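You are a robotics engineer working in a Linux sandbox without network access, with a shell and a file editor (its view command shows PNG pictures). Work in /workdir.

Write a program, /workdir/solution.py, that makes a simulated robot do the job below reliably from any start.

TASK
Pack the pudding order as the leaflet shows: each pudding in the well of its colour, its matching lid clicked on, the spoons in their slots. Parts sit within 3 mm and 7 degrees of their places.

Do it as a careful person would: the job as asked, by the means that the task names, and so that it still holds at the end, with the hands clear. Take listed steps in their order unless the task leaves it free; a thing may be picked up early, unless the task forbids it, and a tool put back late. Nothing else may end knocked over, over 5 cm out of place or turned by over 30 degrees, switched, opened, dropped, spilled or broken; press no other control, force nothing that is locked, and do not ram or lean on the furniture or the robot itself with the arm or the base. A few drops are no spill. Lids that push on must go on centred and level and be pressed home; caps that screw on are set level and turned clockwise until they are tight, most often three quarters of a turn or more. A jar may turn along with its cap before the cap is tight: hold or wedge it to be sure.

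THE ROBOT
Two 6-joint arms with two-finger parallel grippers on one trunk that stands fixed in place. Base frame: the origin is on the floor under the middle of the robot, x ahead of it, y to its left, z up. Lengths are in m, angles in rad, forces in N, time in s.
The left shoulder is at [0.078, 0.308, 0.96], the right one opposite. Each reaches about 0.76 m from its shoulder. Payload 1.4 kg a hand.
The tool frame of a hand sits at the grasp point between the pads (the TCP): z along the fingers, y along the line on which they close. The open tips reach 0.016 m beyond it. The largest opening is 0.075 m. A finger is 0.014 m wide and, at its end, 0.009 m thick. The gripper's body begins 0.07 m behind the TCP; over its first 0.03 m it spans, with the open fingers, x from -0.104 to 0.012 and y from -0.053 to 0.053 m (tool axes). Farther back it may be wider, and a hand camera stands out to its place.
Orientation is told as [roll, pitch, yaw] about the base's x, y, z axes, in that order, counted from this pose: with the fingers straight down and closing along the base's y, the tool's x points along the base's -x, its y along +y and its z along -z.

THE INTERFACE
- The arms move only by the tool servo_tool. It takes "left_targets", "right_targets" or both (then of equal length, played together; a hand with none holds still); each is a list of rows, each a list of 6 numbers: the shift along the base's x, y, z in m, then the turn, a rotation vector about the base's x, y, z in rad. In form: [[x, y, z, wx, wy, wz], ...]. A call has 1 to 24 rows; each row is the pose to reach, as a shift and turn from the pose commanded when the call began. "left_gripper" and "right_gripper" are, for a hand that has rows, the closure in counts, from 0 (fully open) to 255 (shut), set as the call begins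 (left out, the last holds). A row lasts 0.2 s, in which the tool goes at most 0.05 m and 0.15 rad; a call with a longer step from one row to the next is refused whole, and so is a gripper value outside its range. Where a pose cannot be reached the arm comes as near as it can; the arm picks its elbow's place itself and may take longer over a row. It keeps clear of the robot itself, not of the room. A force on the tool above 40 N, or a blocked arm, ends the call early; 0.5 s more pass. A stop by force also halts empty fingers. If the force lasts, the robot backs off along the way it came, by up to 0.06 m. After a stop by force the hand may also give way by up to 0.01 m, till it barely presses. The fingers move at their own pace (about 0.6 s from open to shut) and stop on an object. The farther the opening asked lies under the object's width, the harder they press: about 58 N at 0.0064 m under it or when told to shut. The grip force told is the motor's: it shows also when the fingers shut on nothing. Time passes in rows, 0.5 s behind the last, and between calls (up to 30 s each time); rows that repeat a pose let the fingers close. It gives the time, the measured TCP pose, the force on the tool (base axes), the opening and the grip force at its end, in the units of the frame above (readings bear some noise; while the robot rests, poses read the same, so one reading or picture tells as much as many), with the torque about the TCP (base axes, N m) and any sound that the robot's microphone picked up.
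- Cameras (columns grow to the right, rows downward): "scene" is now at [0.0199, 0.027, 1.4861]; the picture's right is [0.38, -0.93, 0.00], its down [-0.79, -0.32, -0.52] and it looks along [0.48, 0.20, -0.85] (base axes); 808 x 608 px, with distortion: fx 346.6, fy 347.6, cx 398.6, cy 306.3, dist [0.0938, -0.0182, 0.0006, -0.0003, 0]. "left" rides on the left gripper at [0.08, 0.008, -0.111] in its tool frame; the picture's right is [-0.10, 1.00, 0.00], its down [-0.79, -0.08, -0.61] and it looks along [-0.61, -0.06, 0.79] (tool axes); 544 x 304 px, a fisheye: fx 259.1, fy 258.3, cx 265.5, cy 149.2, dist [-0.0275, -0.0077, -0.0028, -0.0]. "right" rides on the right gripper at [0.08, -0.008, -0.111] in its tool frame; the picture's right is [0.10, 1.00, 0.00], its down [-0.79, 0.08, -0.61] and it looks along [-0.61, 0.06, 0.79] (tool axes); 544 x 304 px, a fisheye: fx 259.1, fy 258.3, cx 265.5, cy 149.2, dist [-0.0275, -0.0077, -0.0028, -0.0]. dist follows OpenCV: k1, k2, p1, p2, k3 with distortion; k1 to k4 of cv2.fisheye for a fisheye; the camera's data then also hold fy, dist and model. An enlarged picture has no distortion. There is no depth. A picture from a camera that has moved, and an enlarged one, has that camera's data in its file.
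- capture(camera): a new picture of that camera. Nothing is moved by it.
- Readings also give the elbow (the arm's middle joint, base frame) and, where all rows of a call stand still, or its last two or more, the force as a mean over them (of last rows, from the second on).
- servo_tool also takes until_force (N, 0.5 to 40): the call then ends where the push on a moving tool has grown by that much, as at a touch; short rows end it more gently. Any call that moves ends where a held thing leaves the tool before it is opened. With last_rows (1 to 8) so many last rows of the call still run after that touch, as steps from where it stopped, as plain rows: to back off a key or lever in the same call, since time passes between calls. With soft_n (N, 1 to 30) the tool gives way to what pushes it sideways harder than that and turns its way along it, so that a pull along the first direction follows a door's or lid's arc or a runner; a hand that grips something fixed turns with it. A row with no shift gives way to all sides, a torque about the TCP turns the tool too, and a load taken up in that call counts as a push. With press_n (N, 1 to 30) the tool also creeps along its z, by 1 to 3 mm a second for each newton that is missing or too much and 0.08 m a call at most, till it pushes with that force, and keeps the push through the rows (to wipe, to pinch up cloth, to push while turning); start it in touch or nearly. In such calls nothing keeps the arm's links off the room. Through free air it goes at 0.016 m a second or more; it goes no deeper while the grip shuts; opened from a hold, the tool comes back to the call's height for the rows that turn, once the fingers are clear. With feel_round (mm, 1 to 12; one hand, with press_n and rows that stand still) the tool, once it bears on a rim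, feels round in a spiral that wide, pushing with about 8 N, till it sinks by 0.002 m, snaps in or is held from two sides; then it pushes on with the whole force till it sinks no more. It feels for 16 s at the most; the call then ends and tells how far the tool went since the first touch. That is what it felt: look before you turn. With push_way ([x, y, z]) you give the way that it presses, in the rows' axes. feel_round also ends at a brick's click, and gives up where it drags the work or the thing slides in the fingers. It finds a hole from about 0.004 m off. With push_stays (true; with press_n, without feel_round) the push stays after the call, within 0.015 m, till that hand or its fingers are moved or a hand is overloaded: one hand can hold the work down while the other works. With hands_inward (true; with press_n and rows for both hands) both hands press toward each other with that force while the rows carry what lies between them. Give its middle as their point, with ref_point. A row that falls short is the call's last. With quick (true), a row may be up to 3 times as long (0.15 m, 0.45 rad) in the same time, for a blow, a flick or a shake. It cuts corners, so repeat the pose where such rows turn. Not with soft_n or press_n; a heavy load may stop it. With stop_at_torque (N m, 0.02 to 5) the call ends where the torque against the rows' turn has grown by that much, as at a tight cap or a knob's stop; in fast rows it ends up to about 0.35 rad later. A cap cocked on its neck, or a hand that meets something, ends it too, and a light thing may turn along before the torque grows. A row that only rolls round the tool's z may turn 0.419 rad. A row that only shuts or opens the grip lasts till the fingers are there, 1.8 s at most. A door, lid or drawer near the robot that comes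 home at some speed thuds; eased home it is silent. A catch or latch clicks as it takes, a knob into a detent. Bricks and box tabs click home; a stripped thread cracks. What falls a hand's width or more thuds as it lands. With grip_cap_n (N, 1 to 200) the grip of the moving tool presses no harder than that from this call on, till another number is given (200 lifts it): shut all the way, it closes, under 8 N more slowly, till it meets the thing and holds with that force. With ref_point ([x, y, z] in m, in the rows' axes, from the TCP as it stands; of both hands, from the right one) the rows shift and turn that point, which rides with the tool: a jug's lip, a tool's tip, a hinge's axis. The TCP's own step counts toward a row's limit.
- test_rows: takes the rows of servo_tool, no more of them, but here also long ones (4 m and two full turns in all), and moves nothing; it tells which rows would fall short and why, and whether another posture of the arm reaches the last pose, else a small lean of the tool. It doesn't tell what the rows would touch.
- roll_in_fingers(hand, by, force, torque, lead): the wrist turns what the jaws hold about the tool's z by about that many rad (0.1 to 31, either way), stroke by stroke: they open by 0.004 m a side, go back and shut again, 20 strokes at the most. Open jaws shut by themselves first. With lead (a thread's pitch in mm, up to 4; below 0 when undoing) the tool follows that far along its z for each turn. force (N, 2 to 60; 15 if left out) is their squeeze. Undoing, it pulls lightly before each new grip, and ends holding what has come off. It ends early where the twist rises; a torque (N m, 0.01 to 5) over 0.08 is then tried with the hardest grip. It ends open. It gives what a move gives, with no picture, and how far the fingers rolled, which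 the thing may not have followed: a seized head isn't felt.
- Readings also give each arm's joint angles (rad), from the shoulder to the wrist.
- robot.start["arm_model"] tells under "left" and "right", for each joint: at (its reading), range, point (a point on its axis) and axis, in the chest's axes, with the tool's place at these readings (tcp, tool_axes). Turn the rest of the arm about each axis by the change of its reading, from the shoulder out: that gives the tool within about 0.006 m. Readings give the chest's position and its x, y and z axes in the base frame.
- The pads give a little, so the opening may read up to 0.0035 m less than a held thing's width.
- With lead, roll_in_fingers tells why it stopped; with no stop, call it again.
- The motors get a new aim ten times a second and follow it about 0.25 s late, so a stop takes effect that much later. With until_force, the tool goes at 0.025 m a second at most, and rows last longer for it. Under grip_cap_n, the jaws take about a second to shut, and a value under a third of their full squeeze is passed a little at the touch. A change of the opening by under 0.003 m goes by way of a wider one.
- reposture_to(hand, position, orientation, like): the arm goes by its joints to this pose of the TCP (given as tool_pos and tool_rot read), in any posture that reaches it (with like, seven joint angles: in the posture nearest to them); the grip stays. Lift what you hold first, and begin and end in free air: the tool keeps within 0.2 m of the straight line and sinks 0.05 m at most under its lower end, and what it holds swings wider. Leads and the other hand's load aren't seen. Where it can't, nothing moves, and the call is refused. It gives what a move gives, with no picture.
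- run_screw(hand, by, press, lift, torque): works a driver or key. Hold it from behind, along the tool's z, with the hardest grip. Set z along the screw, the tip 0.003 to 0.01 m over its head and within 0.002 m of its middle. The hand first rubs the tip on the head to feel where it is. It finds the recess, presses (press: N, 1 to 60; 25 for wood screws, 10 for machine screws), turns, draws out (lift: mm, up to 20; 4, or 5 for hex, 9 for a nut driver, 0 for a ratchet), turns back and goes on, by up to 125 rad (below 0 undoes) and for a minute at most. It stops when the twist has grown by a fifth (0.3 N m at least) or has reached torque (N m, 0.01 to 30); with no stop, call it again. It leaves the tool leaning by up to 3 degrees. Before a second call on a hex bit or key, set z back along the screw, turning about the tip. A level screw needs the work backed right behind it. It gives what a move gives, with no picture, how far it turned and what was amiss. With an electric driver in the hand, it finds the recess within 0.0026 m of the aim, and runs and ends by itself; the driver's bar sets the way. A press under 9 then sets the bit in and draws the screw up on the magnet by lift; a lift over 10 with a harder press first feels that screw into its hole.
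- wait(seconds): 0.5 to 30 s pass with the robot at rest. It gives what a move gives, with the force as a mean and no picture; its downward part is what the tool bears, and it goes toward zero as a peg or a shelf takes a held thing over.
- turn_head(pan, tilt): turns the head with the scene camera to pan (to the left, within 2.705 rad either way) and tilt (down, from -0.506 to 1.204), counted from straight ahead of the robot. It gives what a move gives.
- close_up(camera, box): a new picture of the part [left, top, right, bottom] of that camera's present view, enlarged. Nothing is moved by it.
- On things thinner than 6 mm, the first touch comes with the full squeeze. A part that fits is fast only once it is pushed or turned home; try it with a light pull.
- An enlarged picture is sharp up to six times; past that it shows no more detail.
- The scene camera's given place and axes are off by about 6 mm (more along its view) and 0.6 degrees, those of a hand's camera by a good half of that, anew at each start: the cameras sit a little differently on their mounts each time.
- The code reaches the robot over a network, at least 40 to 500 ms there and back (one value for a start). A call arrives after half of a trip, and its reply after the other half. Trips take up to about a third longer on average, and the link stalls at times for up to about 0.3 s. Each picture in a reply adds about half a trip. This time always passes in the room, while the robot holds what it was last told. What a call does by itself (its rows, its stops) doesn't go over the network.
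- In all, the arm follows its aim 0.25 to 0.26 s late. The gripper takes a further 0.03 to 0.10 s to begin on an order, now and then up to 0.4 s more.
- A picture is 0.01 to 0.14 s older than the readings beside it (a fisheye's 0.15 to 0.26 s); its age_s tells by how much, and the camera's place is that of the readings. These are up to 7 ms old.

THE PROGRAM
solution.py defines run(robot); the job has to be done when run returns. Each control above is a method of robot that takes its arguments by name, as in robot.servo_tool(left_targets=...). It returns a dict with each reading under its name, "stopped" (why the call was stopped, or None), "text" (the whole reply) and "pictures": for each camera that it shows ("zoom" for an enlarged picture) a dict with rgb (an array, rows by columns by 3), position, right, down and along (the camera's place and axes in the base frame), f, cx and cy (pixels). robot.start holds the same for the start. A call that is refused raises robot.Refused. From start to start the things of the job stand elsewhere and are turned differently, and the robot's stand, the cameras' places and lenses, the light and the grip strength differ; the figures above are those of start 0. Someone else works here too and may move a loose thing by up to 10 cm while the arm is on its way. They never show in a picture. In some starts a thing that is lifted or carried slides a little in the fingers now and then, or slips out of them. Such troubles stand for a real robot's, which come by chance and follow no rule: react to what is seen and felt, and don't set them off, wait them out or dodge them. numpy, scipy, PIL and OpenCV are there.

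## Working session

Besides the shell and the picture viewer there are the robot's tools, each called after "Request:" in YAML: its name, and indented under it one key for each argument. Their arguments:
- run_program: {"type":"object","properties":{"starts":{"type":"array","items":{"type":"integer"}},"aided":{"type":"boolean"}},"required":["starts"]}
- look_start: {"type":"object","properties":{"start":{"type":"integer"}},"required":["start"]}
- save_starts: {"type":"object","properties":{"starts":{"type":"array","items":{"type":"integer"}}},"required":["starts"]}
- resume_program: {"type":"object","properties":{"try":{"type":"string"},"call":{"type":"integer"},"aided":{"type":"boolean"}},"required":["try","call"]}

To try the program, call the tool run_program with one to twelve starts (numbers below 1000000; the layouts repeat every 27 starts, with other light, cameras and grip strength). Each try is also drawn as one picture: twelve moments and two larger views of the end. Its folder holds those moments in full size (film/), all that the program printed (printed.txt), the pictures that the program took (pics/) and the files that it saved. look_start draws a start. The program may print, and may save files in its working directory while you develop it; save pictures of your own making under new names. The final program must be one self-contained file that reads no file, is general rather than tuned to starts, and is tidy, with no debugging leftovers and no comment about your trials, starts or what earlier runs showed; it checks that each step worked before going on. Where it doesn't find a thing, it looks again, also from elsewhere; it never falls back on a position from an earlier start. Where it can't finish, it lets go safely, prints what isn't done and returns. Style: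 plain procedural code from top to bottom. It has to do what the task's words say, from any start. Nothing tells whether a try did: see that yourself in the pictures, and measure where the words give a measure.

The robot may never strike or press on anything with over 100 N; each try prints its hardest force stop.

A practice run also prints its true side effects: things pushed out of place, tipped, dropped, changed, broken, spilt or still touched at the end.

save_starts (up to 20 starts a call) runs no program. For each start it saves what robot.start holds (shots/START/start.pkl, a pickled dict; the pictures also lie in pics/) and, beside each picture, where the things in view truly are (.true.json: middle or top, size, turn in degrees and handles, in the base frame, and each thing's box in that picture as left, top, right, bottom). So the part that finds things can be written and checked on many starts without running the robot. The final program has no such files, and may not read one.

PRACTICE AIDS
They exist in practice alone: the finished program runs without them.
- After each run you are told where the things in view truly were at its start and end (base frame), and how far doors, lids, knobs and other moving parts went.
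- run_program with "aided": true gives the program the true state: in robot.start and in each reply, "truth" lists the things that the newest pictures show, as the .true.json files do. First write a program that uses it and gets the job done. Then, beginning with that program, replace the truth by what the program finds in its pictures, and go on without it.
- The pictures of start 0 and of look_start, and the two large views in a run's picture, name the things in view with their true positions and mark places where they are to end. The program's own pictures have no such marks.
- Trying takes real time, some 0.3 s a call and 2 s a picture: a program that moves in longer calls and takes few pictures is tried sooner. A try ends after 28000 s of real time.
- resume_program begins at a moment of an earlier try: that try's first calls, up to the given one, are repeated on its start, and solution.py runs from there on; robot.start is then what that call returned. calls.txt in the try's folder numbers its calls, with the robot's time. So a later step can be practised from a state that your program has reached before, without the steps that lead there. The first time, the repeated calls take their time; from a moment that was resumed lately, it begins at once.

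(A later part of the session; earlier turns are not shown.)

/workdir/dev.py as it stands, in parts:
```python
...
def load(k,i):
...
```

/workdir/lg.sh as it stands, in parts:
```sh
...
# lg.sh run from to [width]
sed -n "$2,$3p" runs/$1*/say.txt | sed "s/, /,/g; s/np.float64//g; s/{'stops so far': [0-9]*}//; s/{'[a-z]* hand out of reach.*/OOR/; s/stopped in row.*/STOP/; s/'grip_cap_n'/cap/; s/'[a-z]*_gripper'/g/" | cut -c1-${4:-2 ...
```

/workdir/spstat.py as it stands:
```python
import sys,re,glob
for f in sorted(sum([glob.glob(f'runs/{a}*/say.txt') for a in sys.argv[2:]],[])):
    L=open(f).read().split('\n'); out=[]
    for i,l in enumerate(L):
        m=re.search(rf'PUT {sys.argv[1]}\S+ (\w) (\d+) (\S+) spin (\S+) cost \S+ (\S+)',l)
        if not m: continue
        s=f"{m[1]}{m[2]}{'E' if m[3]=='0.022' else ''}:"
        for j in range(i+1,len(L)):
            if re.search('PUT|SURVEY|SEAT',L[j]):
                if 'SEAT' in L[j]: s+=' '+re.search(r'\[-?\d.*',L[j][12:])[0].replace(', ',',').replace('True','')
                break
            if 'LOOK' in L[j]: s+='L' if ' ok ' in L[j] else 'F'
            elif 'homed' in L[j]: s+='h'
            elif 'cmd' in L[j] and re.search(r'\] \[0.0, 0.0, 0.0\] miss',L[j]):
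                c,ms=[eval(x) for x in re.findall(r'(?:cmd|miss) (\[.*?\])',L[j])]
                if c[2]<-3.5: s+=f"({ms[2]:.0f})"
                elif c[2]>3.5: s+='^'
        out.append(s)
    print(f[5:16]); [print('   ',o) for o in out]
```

Request:
run_program:
  starts: [135,136,137,139,140,141,143,144,145,150,151,153]

```text
start 135: the program ran to its end; ended at 697 s after 338 calls; force stops 0; side effects: none; picture: runs/034_start135/film.png
truly, at the start (base frame, m): matcha pudding middle [0.218, 0.398, 0.778], turned -42.0 degrees; mango pudding middle [0.431, 0.541, 0.778], turned 179.0 degrees; berry pudding middle [0.248, 0.527, 0.778], turned -15.0 degrees; cocoa pudding middle [0.523, 0.513, 0.778], turned -4.0 degrees; birch spoon middle [0.46, 0.45, 0.795], turned -90.0 degrees; birch spoon middle [0.46, 0.39, 0.795], turned -90.0 degrees; birch spoon middle [0.46, 0.03, 0.795], turned -90.0 degrees; birch spoon middle [0.46, -0.03, 0.795], turned -90.0 degrees; green pudding lid middle [0.539, 0.149, 0.755], turned -115.0 degrees; yellow pudding lid middle [0.533, -0.044, 0.755], turned -77.0 degrees; pink pudding lid middle [0.373, 0.061, 0.755], turned -130.0 degrees; brown pudding lid middle [0.33, -0.045, 0.755], turned -92.0 degrees; pulp carrier middle [0.33, 0.21, 0.764], turned -90.0 degrees; pudding board middle [0.385, 0.21, 0.758], turned -90.0 degrees
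truly, at the end (base frame, m): matcha pudding middle [0.357, 0.254, 0.782], turned -174.0 degrees; mango pudding middle [0.357, 0.162, 0.782], turned 148.0 degrees; berry pudding middle [0.269, 0.254, 0.782], turned -173.0 degrees; cocoa pudding middle [0.269, 0.162, 0.782], turned -95.0 degrees; birch spoon middle [0.419, 0.268, 0.799], turned -90.0 degrees; birch spoon middle [0.417, 0.189, 0.799], turned -90.0 degrees; birch spoon middle [0.419, 0.149, 0.799], turned -90.0 degrees; birch spoon middle [0.419, 0.229, 0.799], turned -90.0 degrees; green pudding lid middle [0.357, 0.254, 0.812], turned -77.0 degrees; yellow pudding lid middle [0.357, 0.162, 0.812], turned -74.0 degrees; pink pudding lid middle [0.269, 0.254, 0.812], turned -107.0 degrees; brown pudding lid middle [0.269, 0.162, 0.812], turned -90.0 degrees; pulp carrier middle [0.332, 0.209, 0.764], turned -90.0 degrees; pudding board middle [0.385, 0.21, 0.758], turned -90.0 degrees
The order is packed.

start 136: the program ran to its end; ended at 760 s after 366 calls; force stops 0; side effects: none; picture: runs/034_start136/film.png
truly, at the start (base frame, m): matcha pudding middle [0.522, 0.15, 0.778], turned -52.0 degrees; mango pudding middle [0.645, 0.146, 0.778], turned 149.0 degrees; berry pudding middle [0.564, 0.287, 0.778], turned -152.0 degrees; cocoa pudding middle [0.675, -0.103, 0.778], turned -43.0 degrees; birch spoon middle [0.679, 0.028, 0.795], turned -135.0 degrees; birch spoon middle [0.636, -0.014, 0.795], turned -135.0 degrees; birch spoon middle [0.382, -0.269, 0.795], turned -135.0 degrees; birch spoon middle [0.339, -0.311, 0.795], turned -135.0 degrees; green pudding lid middle [0.251, -0.319, 0.755], turned -64.0 degrees; yellow pudding lid middle [0.281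, -0.156, 0.755], turned 123.0 degrees; pink pudding lid middle [0.485, -0.279, 0.755], turned 64.0 degrees; brown pudding lid middle [0.342, -0.235, 0.755], turned 49.0 degrees; pudding board middle [0.456, -0.088, 0.758], turned -135.0 degrees; pulp carrier middle [0.417, -0.049, 0.764], turned -135.0 degrees; pudding order leaflet middle [0.684, -0.379, 0.873], turned -125.0 degrees
truly, at the end (base frame, m): matcha pudding middle [0.47, -0.036, 0.782], turned -73.0 degrees; mango pudding middle [0.403, -0.099, 0.782], turned 114.0 degrees; berry pudding middle [0.408, 0.028, 0.782], turned 171.0 degrees; cocoa pudding middle [0.342, -0.037, 0.782], turned -20.0 degrees; birch spoon middle [0.437, -0.154, 0.799], turned -134.0 degrees; birch spoon middle [0.466, -0.126, 0.799], turned -135.0 degrees; birch spoon middle [0.523, -0.069, 0.799], turned -136.0 degrees; birch spoon middle [0.495, -0.097, 0.799], turned -134.0 degrees; green pudding lid middle [0.47, -0.036, 0.812], turned 106.0 degrees; yellow pudding lid middle [0.403, -0.099, 0.812], turned 141.0 degrees; pink pudding lid middle [0.408, 0.028, 0.812], turned 119.0 degrees; brown pudding lid middle [0.342, -0.037, 0.812], turned 140.0 degrees
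The order is packed.

start 137: the program ran to its end; ended at 791 s after 342 calls; force stops 0; side effects: none; picture: runs/034_start137/film.png
truly, at the start (base frame, m): matcha pudding middle [0.639, 0.281, 0.778], turned -78.0 degrees; mango pudding middle [0.332, 0.265, 0.778], turned 60.0 degrees; berry pudding middle [0.403, 0.379, 0.778], turned -49.0 degrees; cocoa pudding middle [0.472, 0.177, 0.778], turned -117.0 degrees; birch spoon middle [0.56, 0.25, 0.795], turned -90.0 degrees; birch spoon middle [0.56, 0.19, 0.795], turned -90.0 degrees; birch spoon middle [0.56, -0.17, 0.795], turned -90.0 degrees; birch spoon middle [0.56, -0.23, 0.795], turned -90.0 degrees; green pudding lid middle [0.49, -0.181, 0.755], turned 175.0 degrees; yellow pudding lid middle [0.563, -0.329, 0.755], turned -118.0 degrees; pink pudding lid middle [0.612, 0.044, 0.755], turned -163.0 degrees; brown pudding lid middle [0.355, -0.27, 0.755], turned -90.0 degrees
truly, at the end (base frame, m): matcha pudding middle [0.457, 0.056, 0.782], turned -92.0 degrees; mango pudding middle [0.457, -0.037, 0.782], turned 57.0 degrees; berry pudding middle [0.369, 0.055, 0.782], turned -86.0 degrees; cocoa pudding middle [0.369, -0.036, 0.782], turned -133.0 degrees; birch spoon middle [0.518, 0.069, 0.799], turned -90.0 degrees; birch spoon middle [0.519, 0.03, 0.799], turned -91.0 degrees; birch spoon middle [0.518, -0.011, 0.799], turned -90.0 degrees; birch spoon middle [0.517, -0.051, 0.799], turned -90.0 degrees; green pudding lid middle [0.457, 0.056, 0.812], turned -157.0 degrees; yellow pudding lid middle [0.457, -0.037, 0.812], turned -104.0 degrees; pink pudding lid middle [0.369, 0.055, 0.812], turned -161.0 degrees; brown pudding lid middle [0.369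, -0.036, 0.812], turned -54.0 degrees
The order is packed.

start 139: the program ran to its end; ended at 776 s after 350 calls; force stops 0; side effects: none; picture: runs/034_start139/film.png
truly, at the start (base frame, m): matcha pudding middle [0.36, 0.215, 0.778], turned 127.0 degrees; mango pudding middle [0.457, 0.362, 0.778], turned -147.0 degrees; berry pudding middle [0.269, 0.404, 0.778], turned 41.0 degrees; cocoa pudding middle [0.605, 0.206, 0.778], turned 55.0 degrees; birch spoon middle [0.51, 0.3, 0.795], turned -90.0 degrees; birch spoon middle [0.51, 0.24, 0.795], turned -90.0 degrees; birch spoon middle [0.51, -0.12, 0.795], turned -90.0 degrees; birch spoon middle [0.51, -0.18, 0.795], turned -90.0 degrees; green pudding lid middle [0.34, -0.119, 0.755], turned -173.0 degrees; yellow pudding lid middle [0.556, -0.12, 0.755], turned -175.0 degrees; pink pudding lid middle [0.557, -0.04, 0.755], turned -170.0 degrees; brown pudding lid middle [0.438, -0.139, 0.755], turned -7.0 degrees; pulp carrier middle [0.38, 0.06, 0.764], turned -90.0 degrees; pudding board middle [0.435, 0.06, 0.758], turned -90.0 degrees
truly, at the end (base frame, m): matcha pudding middle [0.407, 0.105, 0.782], turned 128.0 degrees; mango pudding middle [0.407, 0.013, 0.782], turned -166.0 degrees; berry pudding middle [0.319, 0.106, 0.782], turned -39.0 degrees; cocoa pudding middle [0.319, 0.012, 0.782], turned 16.0 degrees; birch spoon middle [0.468, 0.079, 0.799], turned -90.0 degrees; birch spoon middle [0.469, 0.119, 0.799], turned -90.0 degrees; birch spoon middle [0.469, 0.039, 0.799], turned -91.0 degrees; birch spoon middle [0.469, -0.001, 0.799], turned -90.0 degrees; green pudding lid middle [0.407, 0.105, 0.812], turned -131.0 degrees; yellow pudding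 lid middle [0.407, 0.013, 0.812], turned -107.0 degrees; pink pudding lid middle [0.319, 0.106, 0.812], turned -139.0 degrees; brown pudding lid middle [0.319, 0.012, 0.812], turned 20.0 degrees
The order is packed.

start 140: the program ran to its end; ended at 830 s after 410 calls; force stops 0; side effects: none; picture: runs/034_start140/film.png
truly, at the start (base frame, m): matcha pudding middle [0.493, 0.269, 0.778], turned -96.0 degrees; mango pudding middle [0.609, 0.104, 0.778], turned 1.0 degrees; berry pudding middle [0.355, 0.29, 0.778], turned -90.0 degrees; cocoa pudding middle [0.355, 0.387, 0.778], turned 168.0 degrees; birch spoon middle [0.56, 0.25, 0.795], turned -90.0 degrees; birch spoon middle [0.56, 0.19, 0.795], turned -90.0 degrees; birch spoon middle [0.56, -0.17, 0.795], turned -90.0 degrees; birch spoon middle [0.56, -0.23, 0.795], turned -90.0 degrees; green pudding lid middle [0.523, -0.353, 0.755], turned -9.0 degrees; yellow pudding lid middle [0.639, -0.28, 0.755], turned -142.0 degrees; pink pudding lid middle [0.429, -0.176, 0.755], turned 79.0 degrees; brown pudding lid middle [0.355, -0.27, 0.755], turned -90.0 degrees; pulp carrier middle [0.43, 0.01, 0.764], turned -90.0 degrees; pudding board middle [0.485, 0.01, 0.758], turned -90.0 degrees
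truly, at the end (base frame, m): matcha pudding middle [0.457, 0.056, 0.782], turned -94.0 degrees; mango pudding middle [0.457, -0.037, 0.782], turned -4.0 degrees; berry pudding middle [0.369, 0.055, 0.782], turned -112.0 degrees; cocoa pudding middle [0.368, -0.037, 0.782], turned 119.0 degrees; birch spoon middle [0.518, 0.07, 0.799], turned -89.0 degrees; birch spoon middle [0.518, 0.027, 0.8], turned -90.0 degrees; birch spoon middle [0.519, -0.011, 0.799], turned -90.0 degrees; birch spoon middle [0.519, -0.051, 0.799], turned -90.0 degrees; green pudding lid middle [0.457, 0.056, 0.812], turned 25.0 degrees; yellow pudding lid middle [0.457, -0.037, 0.812], turned -119.0 degrees; pink pudding lid middle [0.369, 0.055, 0.812], turned 110.0 degrees; brown pudding lid middle [0.368, -0.037, 0.812], turned -54.0 degrees
lid mango - the fingers did not close on it
The order is packed.

start 141: the program ran to its end; ended at 731 s after 354 calls; force stops 0; side effects: none; picture: runs/034_start141/film.png
truly, at the start (base frame, m): matcha pudding middle [0.534, 0.073, 0.778], turned 136.0 degrees; mango pudding middle [0.643, 0.255, 0.778], turned -44.0 degrees; berry pudding middle [0.692, 0.071, 0.778], turned -115.0 degrees; cocoa pudding middle [0.522, 0.174, 0.778], turned 6.0 degrees; birch spoon middle [0.714, -0.007, 0.795], turned -135.0 degrees; birch spoon middle [0.672, -0.049, 0.795], turned -135.0 degrees; birch spoon middle [0.417, -0.304, 0.795], turned -135.0 degrees; birch spoon middle [0.375, -0.346, 0.795], turned -135.0 degrees; green pudding lid middle [0.426, -0.419, 0.755], turned -112.0 degrees; yellow pudding lid middle [0.523, -0.281, 0.755], turned 128.0 degrees; pink pudding lid middle [0.366, -0.269, 0.755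], turned -23.0 degrees; brown pudding lid middle [0.202, -0.23, 0.755], turned -135.0 degrees; pulp carrier middle [0.453, -0.085, 0.764], turned -135.0 degrees; pudding board middle [0.491, -0.124, 0.758], turned -135.0 degrees; slim battery pack middle [0.484, -0.449, 1.353], turned -135.0 degrees; slim battery pack middle [0.523, -0.41, 1.353], turned -135.0 degrees
truly, at the end (base frame, m): matcha pudding middle [0.506, -0.07, 0.782], turned 122.0 degrees; mango pudding middle [0.44, -0.135, 0.782], turned -89.0 degrees; berry pudding middle [0.443, -0.008, 0.782], turned -134.0 degrees; cocoa pudding middle [0.378, -0.072, 0.782], turned -29.0 degrees; birch spoon middle [0.531, -0.132, 0.799], turned -134.0 degrees; birch spoon middle [0.559, -0.104, 0.799], turned -134.0 degrees; birch spoon middle [0.501, -0.159, 0.799], turned -135.0 degrees; birch spoon middle [0.475, -0.19, 0.799], turned -135.0 degrees; green pudding lid middle [0.506, -0.07, 0.812], turned -96.0 degrees; yellow pudding lid middle [0.44, -0.135, 0.812], turned 105.0 degrees; pink pudding lid middle [0.443, -0.008, 0.812], turned -6.0 degrees; brown pudding lid middle [0.378, -0.072, 0.812], turned -5.0 degrees
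The order is packed.

start 143: the program ran to its end; ended at 793 s after 339 calls; force stops 0; side effects: none; picture: runs/034_start143/film.png
truly, at the start (base frame, m): matcha pudding middle [0.537, 0.325, 0.778], turned -143.0 degrees; mango pudding middle [0.436, 0.63, 0.778], turned 14.0 degrees; berry pudding middle [0.239, 0.488, 0.778], turned -48.0 degrees; cocoa pudding middle [0.546, 0.566, 0.778], turned 71.0 degrees; birch spoon middle [0.46, 0.55, 0.795], turned -90.0 degrees; birch spoon middle [0.46, 0.49, 0.795], turned -90.0 degrees; birch spoon middle [0.46, 0.13, 0.795], turned -90.0 degrees; birch spoon middle [0.46, 0.07, 0.795], turned -90.0 degrees; green pudding lid middle [0.345, 0.08, 0.755], turned 59.0 degrees; yellow pudding lid middle [0.255, 0.12, 0.755], turned -90.0 degrees; pink pudding lid middle [0.469, -0.016, 0.755], turned 45.0 degrees; brown pudding lid middle [0.255, 0.03, 0.755], turned -90.0 degrees; pulp carrier middle [0.33, 0.31, 0.764], turned -90.0 degrees; pudding board middle [0.385, 0.31, 0.758], turned -90.0 degrees
truly, at the end (base frame, m): matcha pudding middle [0.357, 0.358, 0.782], turned -104.0 degrees; mango pudding middle [0.356, 0.264, 0.782], turned -33.0 degrees; berry pudding middle [0.269, 0.358, 0.782], turned -49.0 degrees; cocoa pudding middle [0.269, 0.265, 0.782], turned -12.0 degrees; birch spoon middle [0.419, 0.372, 0.799], turned -90.0 degrees; birch spoon middle [0.418, 0.331, 0.799], turned -90.0 degrees; birch spoon middle [0.419, 0.291, 0.799], turned -90.0 degrees; birch spoon middle [0.419, 0.252, 0.799], turned -90.0 degrees; green pudding lid middle [0.357, 0.358, 0.812], turned 109.0 degrees; yellow pudding lid middle [0.356, 0.264, 0.812], turned -39.0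 degrees; pink pudding lid middle [0.269, 0.358, 0.812], turned 98.0 degrees; brown pudding lid middle [0.269, 0.265, 0.812], turned -46.0 degrees; pulp carrier middle [0.332, 0.311, 0.764], turned -90.0 degrees; pudding board middle [0.385, 0.31, 0.758], turned -90.0 degrees
The order is packed.

start 144: the program ran to its end; ended at 725 s after 342 calls; force stops 0; side effects: none; picture: runs/034_start144/film.png
truly, at the start (base frame, m): matcha pudding middle [0.599, 0.218, 0.778], turned 109.0 degrees; mango pudding middle [0.605, 0.062, 0.778], turned 80.0 degrees; berry pudding middle [0.442, 0.122, 0.778], turned -109.0 degrees; cocoa pudding middle [0.67, -0.086, 0.778], turned -114.0 degrees; birch spoon middle [0.643, -0.007, 0.795], turned -135.0 degrees; birch spoon middle [0.601, -0.049, 0.795], turned -135.0 degrees; birch spoon middle [0.346, -0.304, 0.795], turned -135.0 degrees; birch spoon middle [0.304, -0.346, 0.795], turned -135.0 degrees; green pudding lid middle [0.246, -0.277, 0.755], turned 144.0 degrees; yellow pudding lid middle [0.481, -0.238, 0.755], turned -110.0 degrees; pink pudding lid middle [0.245, -0.403, 0.755], turned -152.0 degrees; brown pudding lid middle [0.36, -0.424, 0.755], turned 63.0 degrees; pulp carrier middle [0.382, -0.085, 0.764], turned -135.0 degrees; pudding board middle [0.421, -0.124, 0.758], turned -135.0 degrees
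truly, at the end (base frame, m): matcha pudding middle [0.433, -0.07, 0.782], turned 73.0 degrees; mango pudding middle [0.369, -0.135, 0.782], turned 49.0 degrees; berry pudding middle [0.371, -0.008, 0.782], turned -129.0 degrees; cocoa pudding middle [0.305, -0.074, 0.782], turned -90.0 degrees; birch spoon middle [0.431, -0.161, 0.799], turned -135.0 degrees; birch spoon middle [0.403, -0.189, 0.799], turned -135.0 degrees; birch spoon middle [0.458, -0.131, 0.799], turned -135.0 degrees; birch spoon middle [0.489, -0.105, 0.799], turned -135.0 degrees; green pudding lid middle [0.433, -0.07, 0.812], turned 169.0 degrees; yellow pudding lid middle [0.369, -0.135, 0.812], turned -150.0 degrees; pink pudding lid middle [0.371, -0.008, 0.812], turned -5.0 degrees; brown pudding lid middle [0.306, -0.074, 0.812], turned 174.0 degrees
The order is packed.

start 145: the program ran to its end; ended at 704 s after 318 calls; force stops 0; side effects: none; picture: runs/034_start145/film.png
truly, at the start (base frame, m): matcha pudding middle [0.254, 0.523, 0.778], turned -126.0 degrees; mango pudding middle [0.245, 0.61, 0.778], turned -168.0 degrees; berry pudding middle [0.39, 0.53, 0.778], turned 18.0 degrees; cocoa pudding middle [0.525, 0.514, 0.778], turned 91.0 degrees; birch spoon middle [0.46, 0.6, 0.795], turned -90.0 degrees; birch spoon middle [0.46, 0.54, 0.795], turned -90.0 degrees; birch spoon middle [0.46, 0.18, 0.795], turned -90.0 degrees; birch spoon middle [0.46, 0.12, 0.795], turned -90.0 degrees; green pudding lid middle [0.485, 0.342, 0.755], turned 98.0 degrees; yellow pudding lid middle [0.261, 0.216, 0.755], turned -102.0 degrees; pink pudding lid middle [0.379, 0.191, 0.755], turned 102.0 degrees; brown pudding lid middle [0.501,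 0.034, 0.755], turned -9.0 degrees; pulp carrier middle [0.33, 0.36, 0.764], turned -90.0 degrees; pudding board middle [0.385, 0.36, 0.758], turned -90.0 degrees
truly, at the end (base frame, m): matcha pudding middle [0.357, 0.404, 0.782], turned 143.0 degrees; mango pudding middle [0.357, 0.312, 0.782], turned 133.0 degrees; berry pudding middle [0.269, 0.406, 0.782], turned 55.0 degrees; cocoa pudding middle [0.269, 0.313, 0.782], turned 129.0 degrees; birch spoon middle [0.419, 0.419, 0.799], turned -90.0 degrees; birch spoon middle [0.417, 0.378, 0.799], turned -90.0 degrees; birch spoon middle [0.418, 0.339, 0.799], turned -91.0 degrees; birch spoon middle [0.419, 0.299, 0.799], turned -91.0 degrees; green pudding lid middle [0.357, 0.404, 0.812], turned -142.0 degrees; yellow pudding lid middle [0.357, 0.312, 0.812], turned -30.0 degrees; pink pudding lid middle [0.269, 0.406, 0.812], turned 166.0 degrees; brown pudding lid middle [0.269, 0.313, 0.812], turned 86.0 degrees; pulp carrier middle [0.332, 0.359, 0.764], turned -90.0 degrees; pudding board middle [0.385, 0.36, 0.758], turned -90.0 degrees
The order is packed.

start 150: the program ran to its end; ended at 708 s after 324 calls; force stops 0; side effects: none; picture: runs/034_start150/film.png
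truly, at the start (base frame, m): matcha pudding middle [0.467, 0.607, 0.778], turned -167.0 degrees; mango pudding middle [0.513, 0.404, 0.778], turned 113.0 degrees; berry pudding middle [0.262, 0.477, 0.778], turned -62.0 degrees; cocoa pudding middle [0.383, 0.417, 0.778], turned 75.0 degrees; birch spoon middle [0.46, 0.5, 0.795], turned -90.0 degrees; birch spoon middle [0.46, 0.44, 0.795], turned -90.0 degrees; birch spoon middle [0.46, 0.08, 0.795], turned -90.0 degrees; birch spoon middle [0.46, 0.02, 0.795], turned -90.0 degrees; green pudding lid middle [0.553, 0.032, 0.755], turned -70.0 degrees; yellow pudding lid middle [0.523, 0.166, 0.755], turned -179.0 degrees; pink pudding lid middle [0.36, 0.096, 0.755], turned -15.0 degrees; brown pudding lid middle [0.415, -0.069, 0.755], turned -126.0 degrees; pulp carrier middle [0.33, 0.26, 0.764], turned -90.0 degrees; pudding board middle [0.385, 0.26, 0.758], turned -90.0 degrees
truly, at the end (base frame, m): matcha pudding middle [0.357, 0.305, 0.782], turned 157.0 degrees; mango pudding middle [0.357, 0.214, 0.782], turned 99.0 degrees; berry pudding middle [0.269, 0.305, 0.782], turned -102.0 degrees; cocoa pudding middle [0.269, 0.213, 0.782], turned -40.0 degrees; birch spoon middle [0.417, 0.319, 0.799], turned -90.0 degrees; birch spoon middle [0.418, 0.279, 0.799], turned -90.0 degrees; birch spoon middle [0.419, 0.24, 0.799], turned -90.0 degrees; birch spoon middle [0.418, 0.2, 0.799], turned -90.0 degrees; green pudding lid middle [0.357, 0.305, 0.812], turned -41.0 degrees; yellow pudding lid middle [0.357, 0.214, 0.812], turned -134.0 degrees; pink pudding lid middle [0.269, 0.305, 0.812], turned -10.0 degrees; brown pudding lid middle [0.269, 0.213, 0.812], turned -118.0 degrees; pulp carrier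 middle [0.332, 0.259, 0.764], turned -90.0 degrees; pudding board middle [0.385, 0.26, 0.758], turned -90.0 degrees
cup cocoa - it is not where it was seen
The order is packed.

start 151: the program ran to its end; ended at 764 s after 339 calls; force stops 0; side effects: none; picture: runs/034_start151/film.png
truly, at the start (base frame, m): matcha pudding middle [0.495, 0.038, 0.778], turned 166.0 degrees; mango pudding middle [0.338, 0.215, 0.778], turned 159.0 degrees; berry pudding middle [0.214, 0.298, 0.778], turned 127.0 degrees; cocoa pudding middle [0.515, 0.236, 0.778], turned -40.0 degrees; birch spoon middle [0.46, 0.25, 0.795], turned -90.0 degrees; birch spoon middle [0.46, 0.19, 0.795], turned -90.0 degrees; birch spoon middle [0.46, -0.17, 0.795], turned -90.0 degrees; birch spoon middle [0.46, -0.23, 0.795], turned -90.0 degrees; green pudding lid middle [0.505, -0.303, 0.755], turned -59.0 degrees; yellow pudding lid middle [0.527, -0.182, 0.755], turned 61.0 degrees; pink pudding lid middle [0.399, -0.203, 0.755], turned 92.0 degrees; brown pudding lid middle [0.255, -0.27, 0.755], turned -90.0 degrees; pulp carrier middle [0.33, 0.01, 0.764], turned -90.0 degrees; pudding board middle [0.385, 0.01, 0.758], turned -90.0 degrees; pudding order leaflet middle [0.739, 0.104, 0.873], turned -96.0 degrees
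truly, at the end (base frame, m): matcha pudding middle [0.356, 0.055, 0.782], turned -172.0 degrees; mango pudding middle [0.355, -0.037, 0.782], turned 173.0 degrees; berry pudding middle [0.268, 0.055, 0.782], turned -129.0 degrees; cocoa pudding middle [0.267, -0.036, 0.782], turned -120.0 degrees; birch spoon middle [0.418, 0.029, 0.799], turned -91.0 degrees; birch spoon middle [0.416, 0.069, 0.799], turned -90.0 degrees; birch spoon middle [0.418, -0.05, 0.799], turned -90.0 degrees; birch spoon middle [0.417, -0.011, 0.799], turned -89.0 degrees; green pudding lid middle [0.356, 0.055, 0.812], turned -52.0 degrees; yellow pudding lid middle [0.355, -0.037, 0.812], turned 60.0 degrees; pink pudding lid middle [0.268, 0.055, 0.812], turned 122.0 degrees; brown pudding lid middle [0.267, -0.036, 0.812], turned -104.0 degrees
The order is packed.

start 153: the program ran to its end; ended at 758 s after 362 calls; force stops 0; side effects: none; picture: runs/034_start153/film.png
truly, at the start (base frame, m): matcha pudding middle [0.498, 0.161, 0.778], turned 96.0 degrees; mango pudding middle [0.653, -0.078, 0.778], turned 168.0 degrees; berry pudding middle [0.755, 0.191, 0.778], turned -41.0 degrees; cocoa pudding middle [0.622, 0.227, 0.778], turned -152.0 degrees; birch spoon middle [0.714, 0.064, 0.795], turned -135.0 degrees; birch spoon middle [0.672, 0.021, 0.795], turned -135.0 degrees; birch spoon middle [0.417, -0.233, 0.795], turned -135.0 degrees; birch spoon middle [0.375, -0.276, 0.795], turned -135.0 degrees; green pudding lid middle [0.358, -0.129, 0.755], turned -102.0 degrees; yellow pudding lid middle [0.265, -0.095, 0.755], turned -135.0 degrees; pink pudding lid middle [0.548, -0.179, 0.755], turned 107.0 degrees; brown pudding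 lid middle [0.294, -0.351, 0.755], turned 94.0 degrees; pulp carrier middle [0.453, -0.014, 0.764], turned -135.0 degrees; pudding board middle [0.491, -0.053, 0.758], turned -135.0 degrees
truly, at the end (base frame, m): matcha pudding middle [0.504, 0.001, 0.782], turned 64.0 degrees; mango pudding middle [0.441, -0.064, 0.782], turned 149.0 degrees; berry pudding middle [0.442, 0.064, 0.782], turned -61.0 degrees; cocoa pudding middle [0.378, -0.002, 0.782], turned 172.0 degrees; birch spoon middle [0.53, -0.062, 0.799], turned -135.0 degrees; birch spoon middle [0.559, -0.032, 0.799], turned -134.0 degrees; birch spoon middle [0.501, -0.088, 0.799], turned -135.0 degrees; birch spoon middle [0.474, -0.118, 0.799], turned -134.0 degrees; green pudding lid middle [0.504, 0.001, 0.812], turned -142.0 degrees; yellow pudding lid middle [0.441, -0.064, 0.812], turned -116.0 degrees; pink pudding lid middle [0.442, 0.064, 0.812], turned 107.0 degrees; brown pudding lid middle [0.378, -0.002, 0.812], turned 179.0 degrees
The order is packed.
```

```bash
cd /workdir; python3 - <<'E'
import json
print(json.load(open('shots/0/pics/000_scene.true.json'))['things'][4])
E
grep -n "SEAT spoon\|PICK spoon\|PUT spoon\|RAISE" runs/034_start140/say.txt | sed "s/, /,/g; s/np.float64//g" | cut -c1-150; python3 spstat.py spoon 034_start140; grep -h "SEAT spoon.*True" runs/03[34]*/say.txt | sed 's/.*slot:. //' | python3 -c "
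import sys,re,numpy as np
R=[]
for l in sys.stdin:
    v=eval(re.search(r'\[.*\]',l)[0]); R.append((np.linalg.norm(v),float(l.split()[-2])))
R=np.array(R); print(len(R)); print(np.sort(R[:,0]).round(1)); print(np.sort(R[:,1]))"
```

```text
{'name': 'birch spoon', 'centre': [0.46, 0.45, 0.795], 'size': [0.022, 0.003, 0.095], 'yaw': -90.0, 'tilt': 0, 'foot_top_z': [0.748, 0.843], 'box': [303, 244, 313, 264]}
22:[14 52]  SEAT spoon:0 stand:2 [0.1,-0.0,0.2] 0.1 False
26:[18 62] PICK spoon:0 r 40 0.003 spin 90.2 cost 1.0 stand:2 [558.6,-170.6,748.2] real 405
37:[29 107] PUT spoon:0 r 40 0.003 spin 90.1 cost 0.4 slot:2
53:[49 135]  SEAT spoon:0 slot:2 [0.5,-0.2,0.4] 0.1 True
57:[53 146] PICK spoon:1 r 20 0.003 spin -89.8 cost 1.5 stand:3 [558.7,-230.7,748.4] real 605
67:[63 179] PUT spoon:1 r 20 0.003 spin -90.0 cost 0.9 slot:3
83:[83 207]  SEAT spoon:1 slot:3 [0.3,0.1,1.0] 0.1 True
90:[92 234]  SEAT spoon:2 stand:0 [0.0,0.2,0.1] 0.2 False
94:[96 244] PICK spoon:2 l 45 0.022 spin -0.3 cost 0.0 stand:0 [557.8,250.2,748.1] real 936
102:[104 279] PUT spoon:2 l 45 0.022 spin 0.1 cost 0.1 slot:0
143:[154 339]  SEAT spoon:2 slot:0 [-0.1,0.6,0.3] 0.6 True
147:[158 347] PICK spoon:3 l 40 0.003 spin -89.7 cost 4.1 stand:1 [557.6,190.0,748.1] real 1214
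167:[177 390] PUT spoon:3 l 40 0.003 spin -90.0 cost 2.2 slot:1
195:[212 440]  SEAT spoon:3 slot:1 [-0.2,-2.3,0.6] 3.1 True
326:[337 696] RAISE the fingers did not close on it
034_start14
    r40:LhL(1)(0)(1)(5)^L [0.5,-0.2,0.4] 0.1 
    r20:LhL(2)(-0)(-0)(4)^L [0.3,0.1,1.0] 0.1 
    l45E:LhLhLhLhLhLhL(3)(0)(0)(0)(5)^^L [-0.1,0.6,0.3] 0.6 
    l40:LhL(8)^^LhL(2)(-1)(1)(-0)(8)^L [-0.2,-2.3,0.6] 3.1 
96
[0.4 0.4 0.4 0.5 0.5 0.5 0.6 0.6 0.6 0.6 0.6 0.6 0.6 0.6 0.6 0.6 0.7 0.7
 0.7 0.7 0.7 0.7 0.7 0.7 0.7 0.7 0.7 0.7 0.8 0.8 0.8 0.8 0.8 0.8 0.8 0.8
 0.8 0.8 0.8 0.8 0.8 0.8 0.8 0.8 0.8 0.8 0.8 0.9 0.9 0.9 0.9 0.9 0.9 0.9
 0.9 0.9 0.9 1.  1.  1.  1.  1.1 1.1 1.1 1.1 1.1 1.1 1.2 1.3 1.3 1.3 1.4
 1.4 1.4 1.4 1.4 1.5 1.6 1.6 1.6 1.6 1.6 1.7 1.7 1.8 1.8 1.8 1.8 1.9 1.9
 2.  2.  2.  2.1 2.2 2.4]
[0.  0.1 0.1 0.1 0.1 0.1 0.1 0.1 0.1 0.1 0.1 0.1 0.1 0.1 0.1 0.1 0.1 0.1
 0.1 0.1 0.2 0.2 0.2 0.2 0.2 0.2 0.2 0.2 0.2 0.2 0.2 0.2 0.2 0.2 0.2 0.2
 0.2 0.2 0.2 0.2 0.3 0.3 0.3 0.3 0.3 0.3 0.3 0.3 0.3 0.3 0.3 0.3 0.4 0.4
 0.4 0.4 0.4 0.5 0.5 0.5 0.5 0.5 0.6 0.6 0.6 0.8 0.8 1.  1.  1.2 1.3 1.4
 1.6 1.6 1.7 1.7 1.8 1.8 1.8 1.8 1.9 2.  2.  2.  2.1 2.1 2.3 2.4 2.4 2.5
 2.6 2.6 3.  3.1 3.1 3.1]
```

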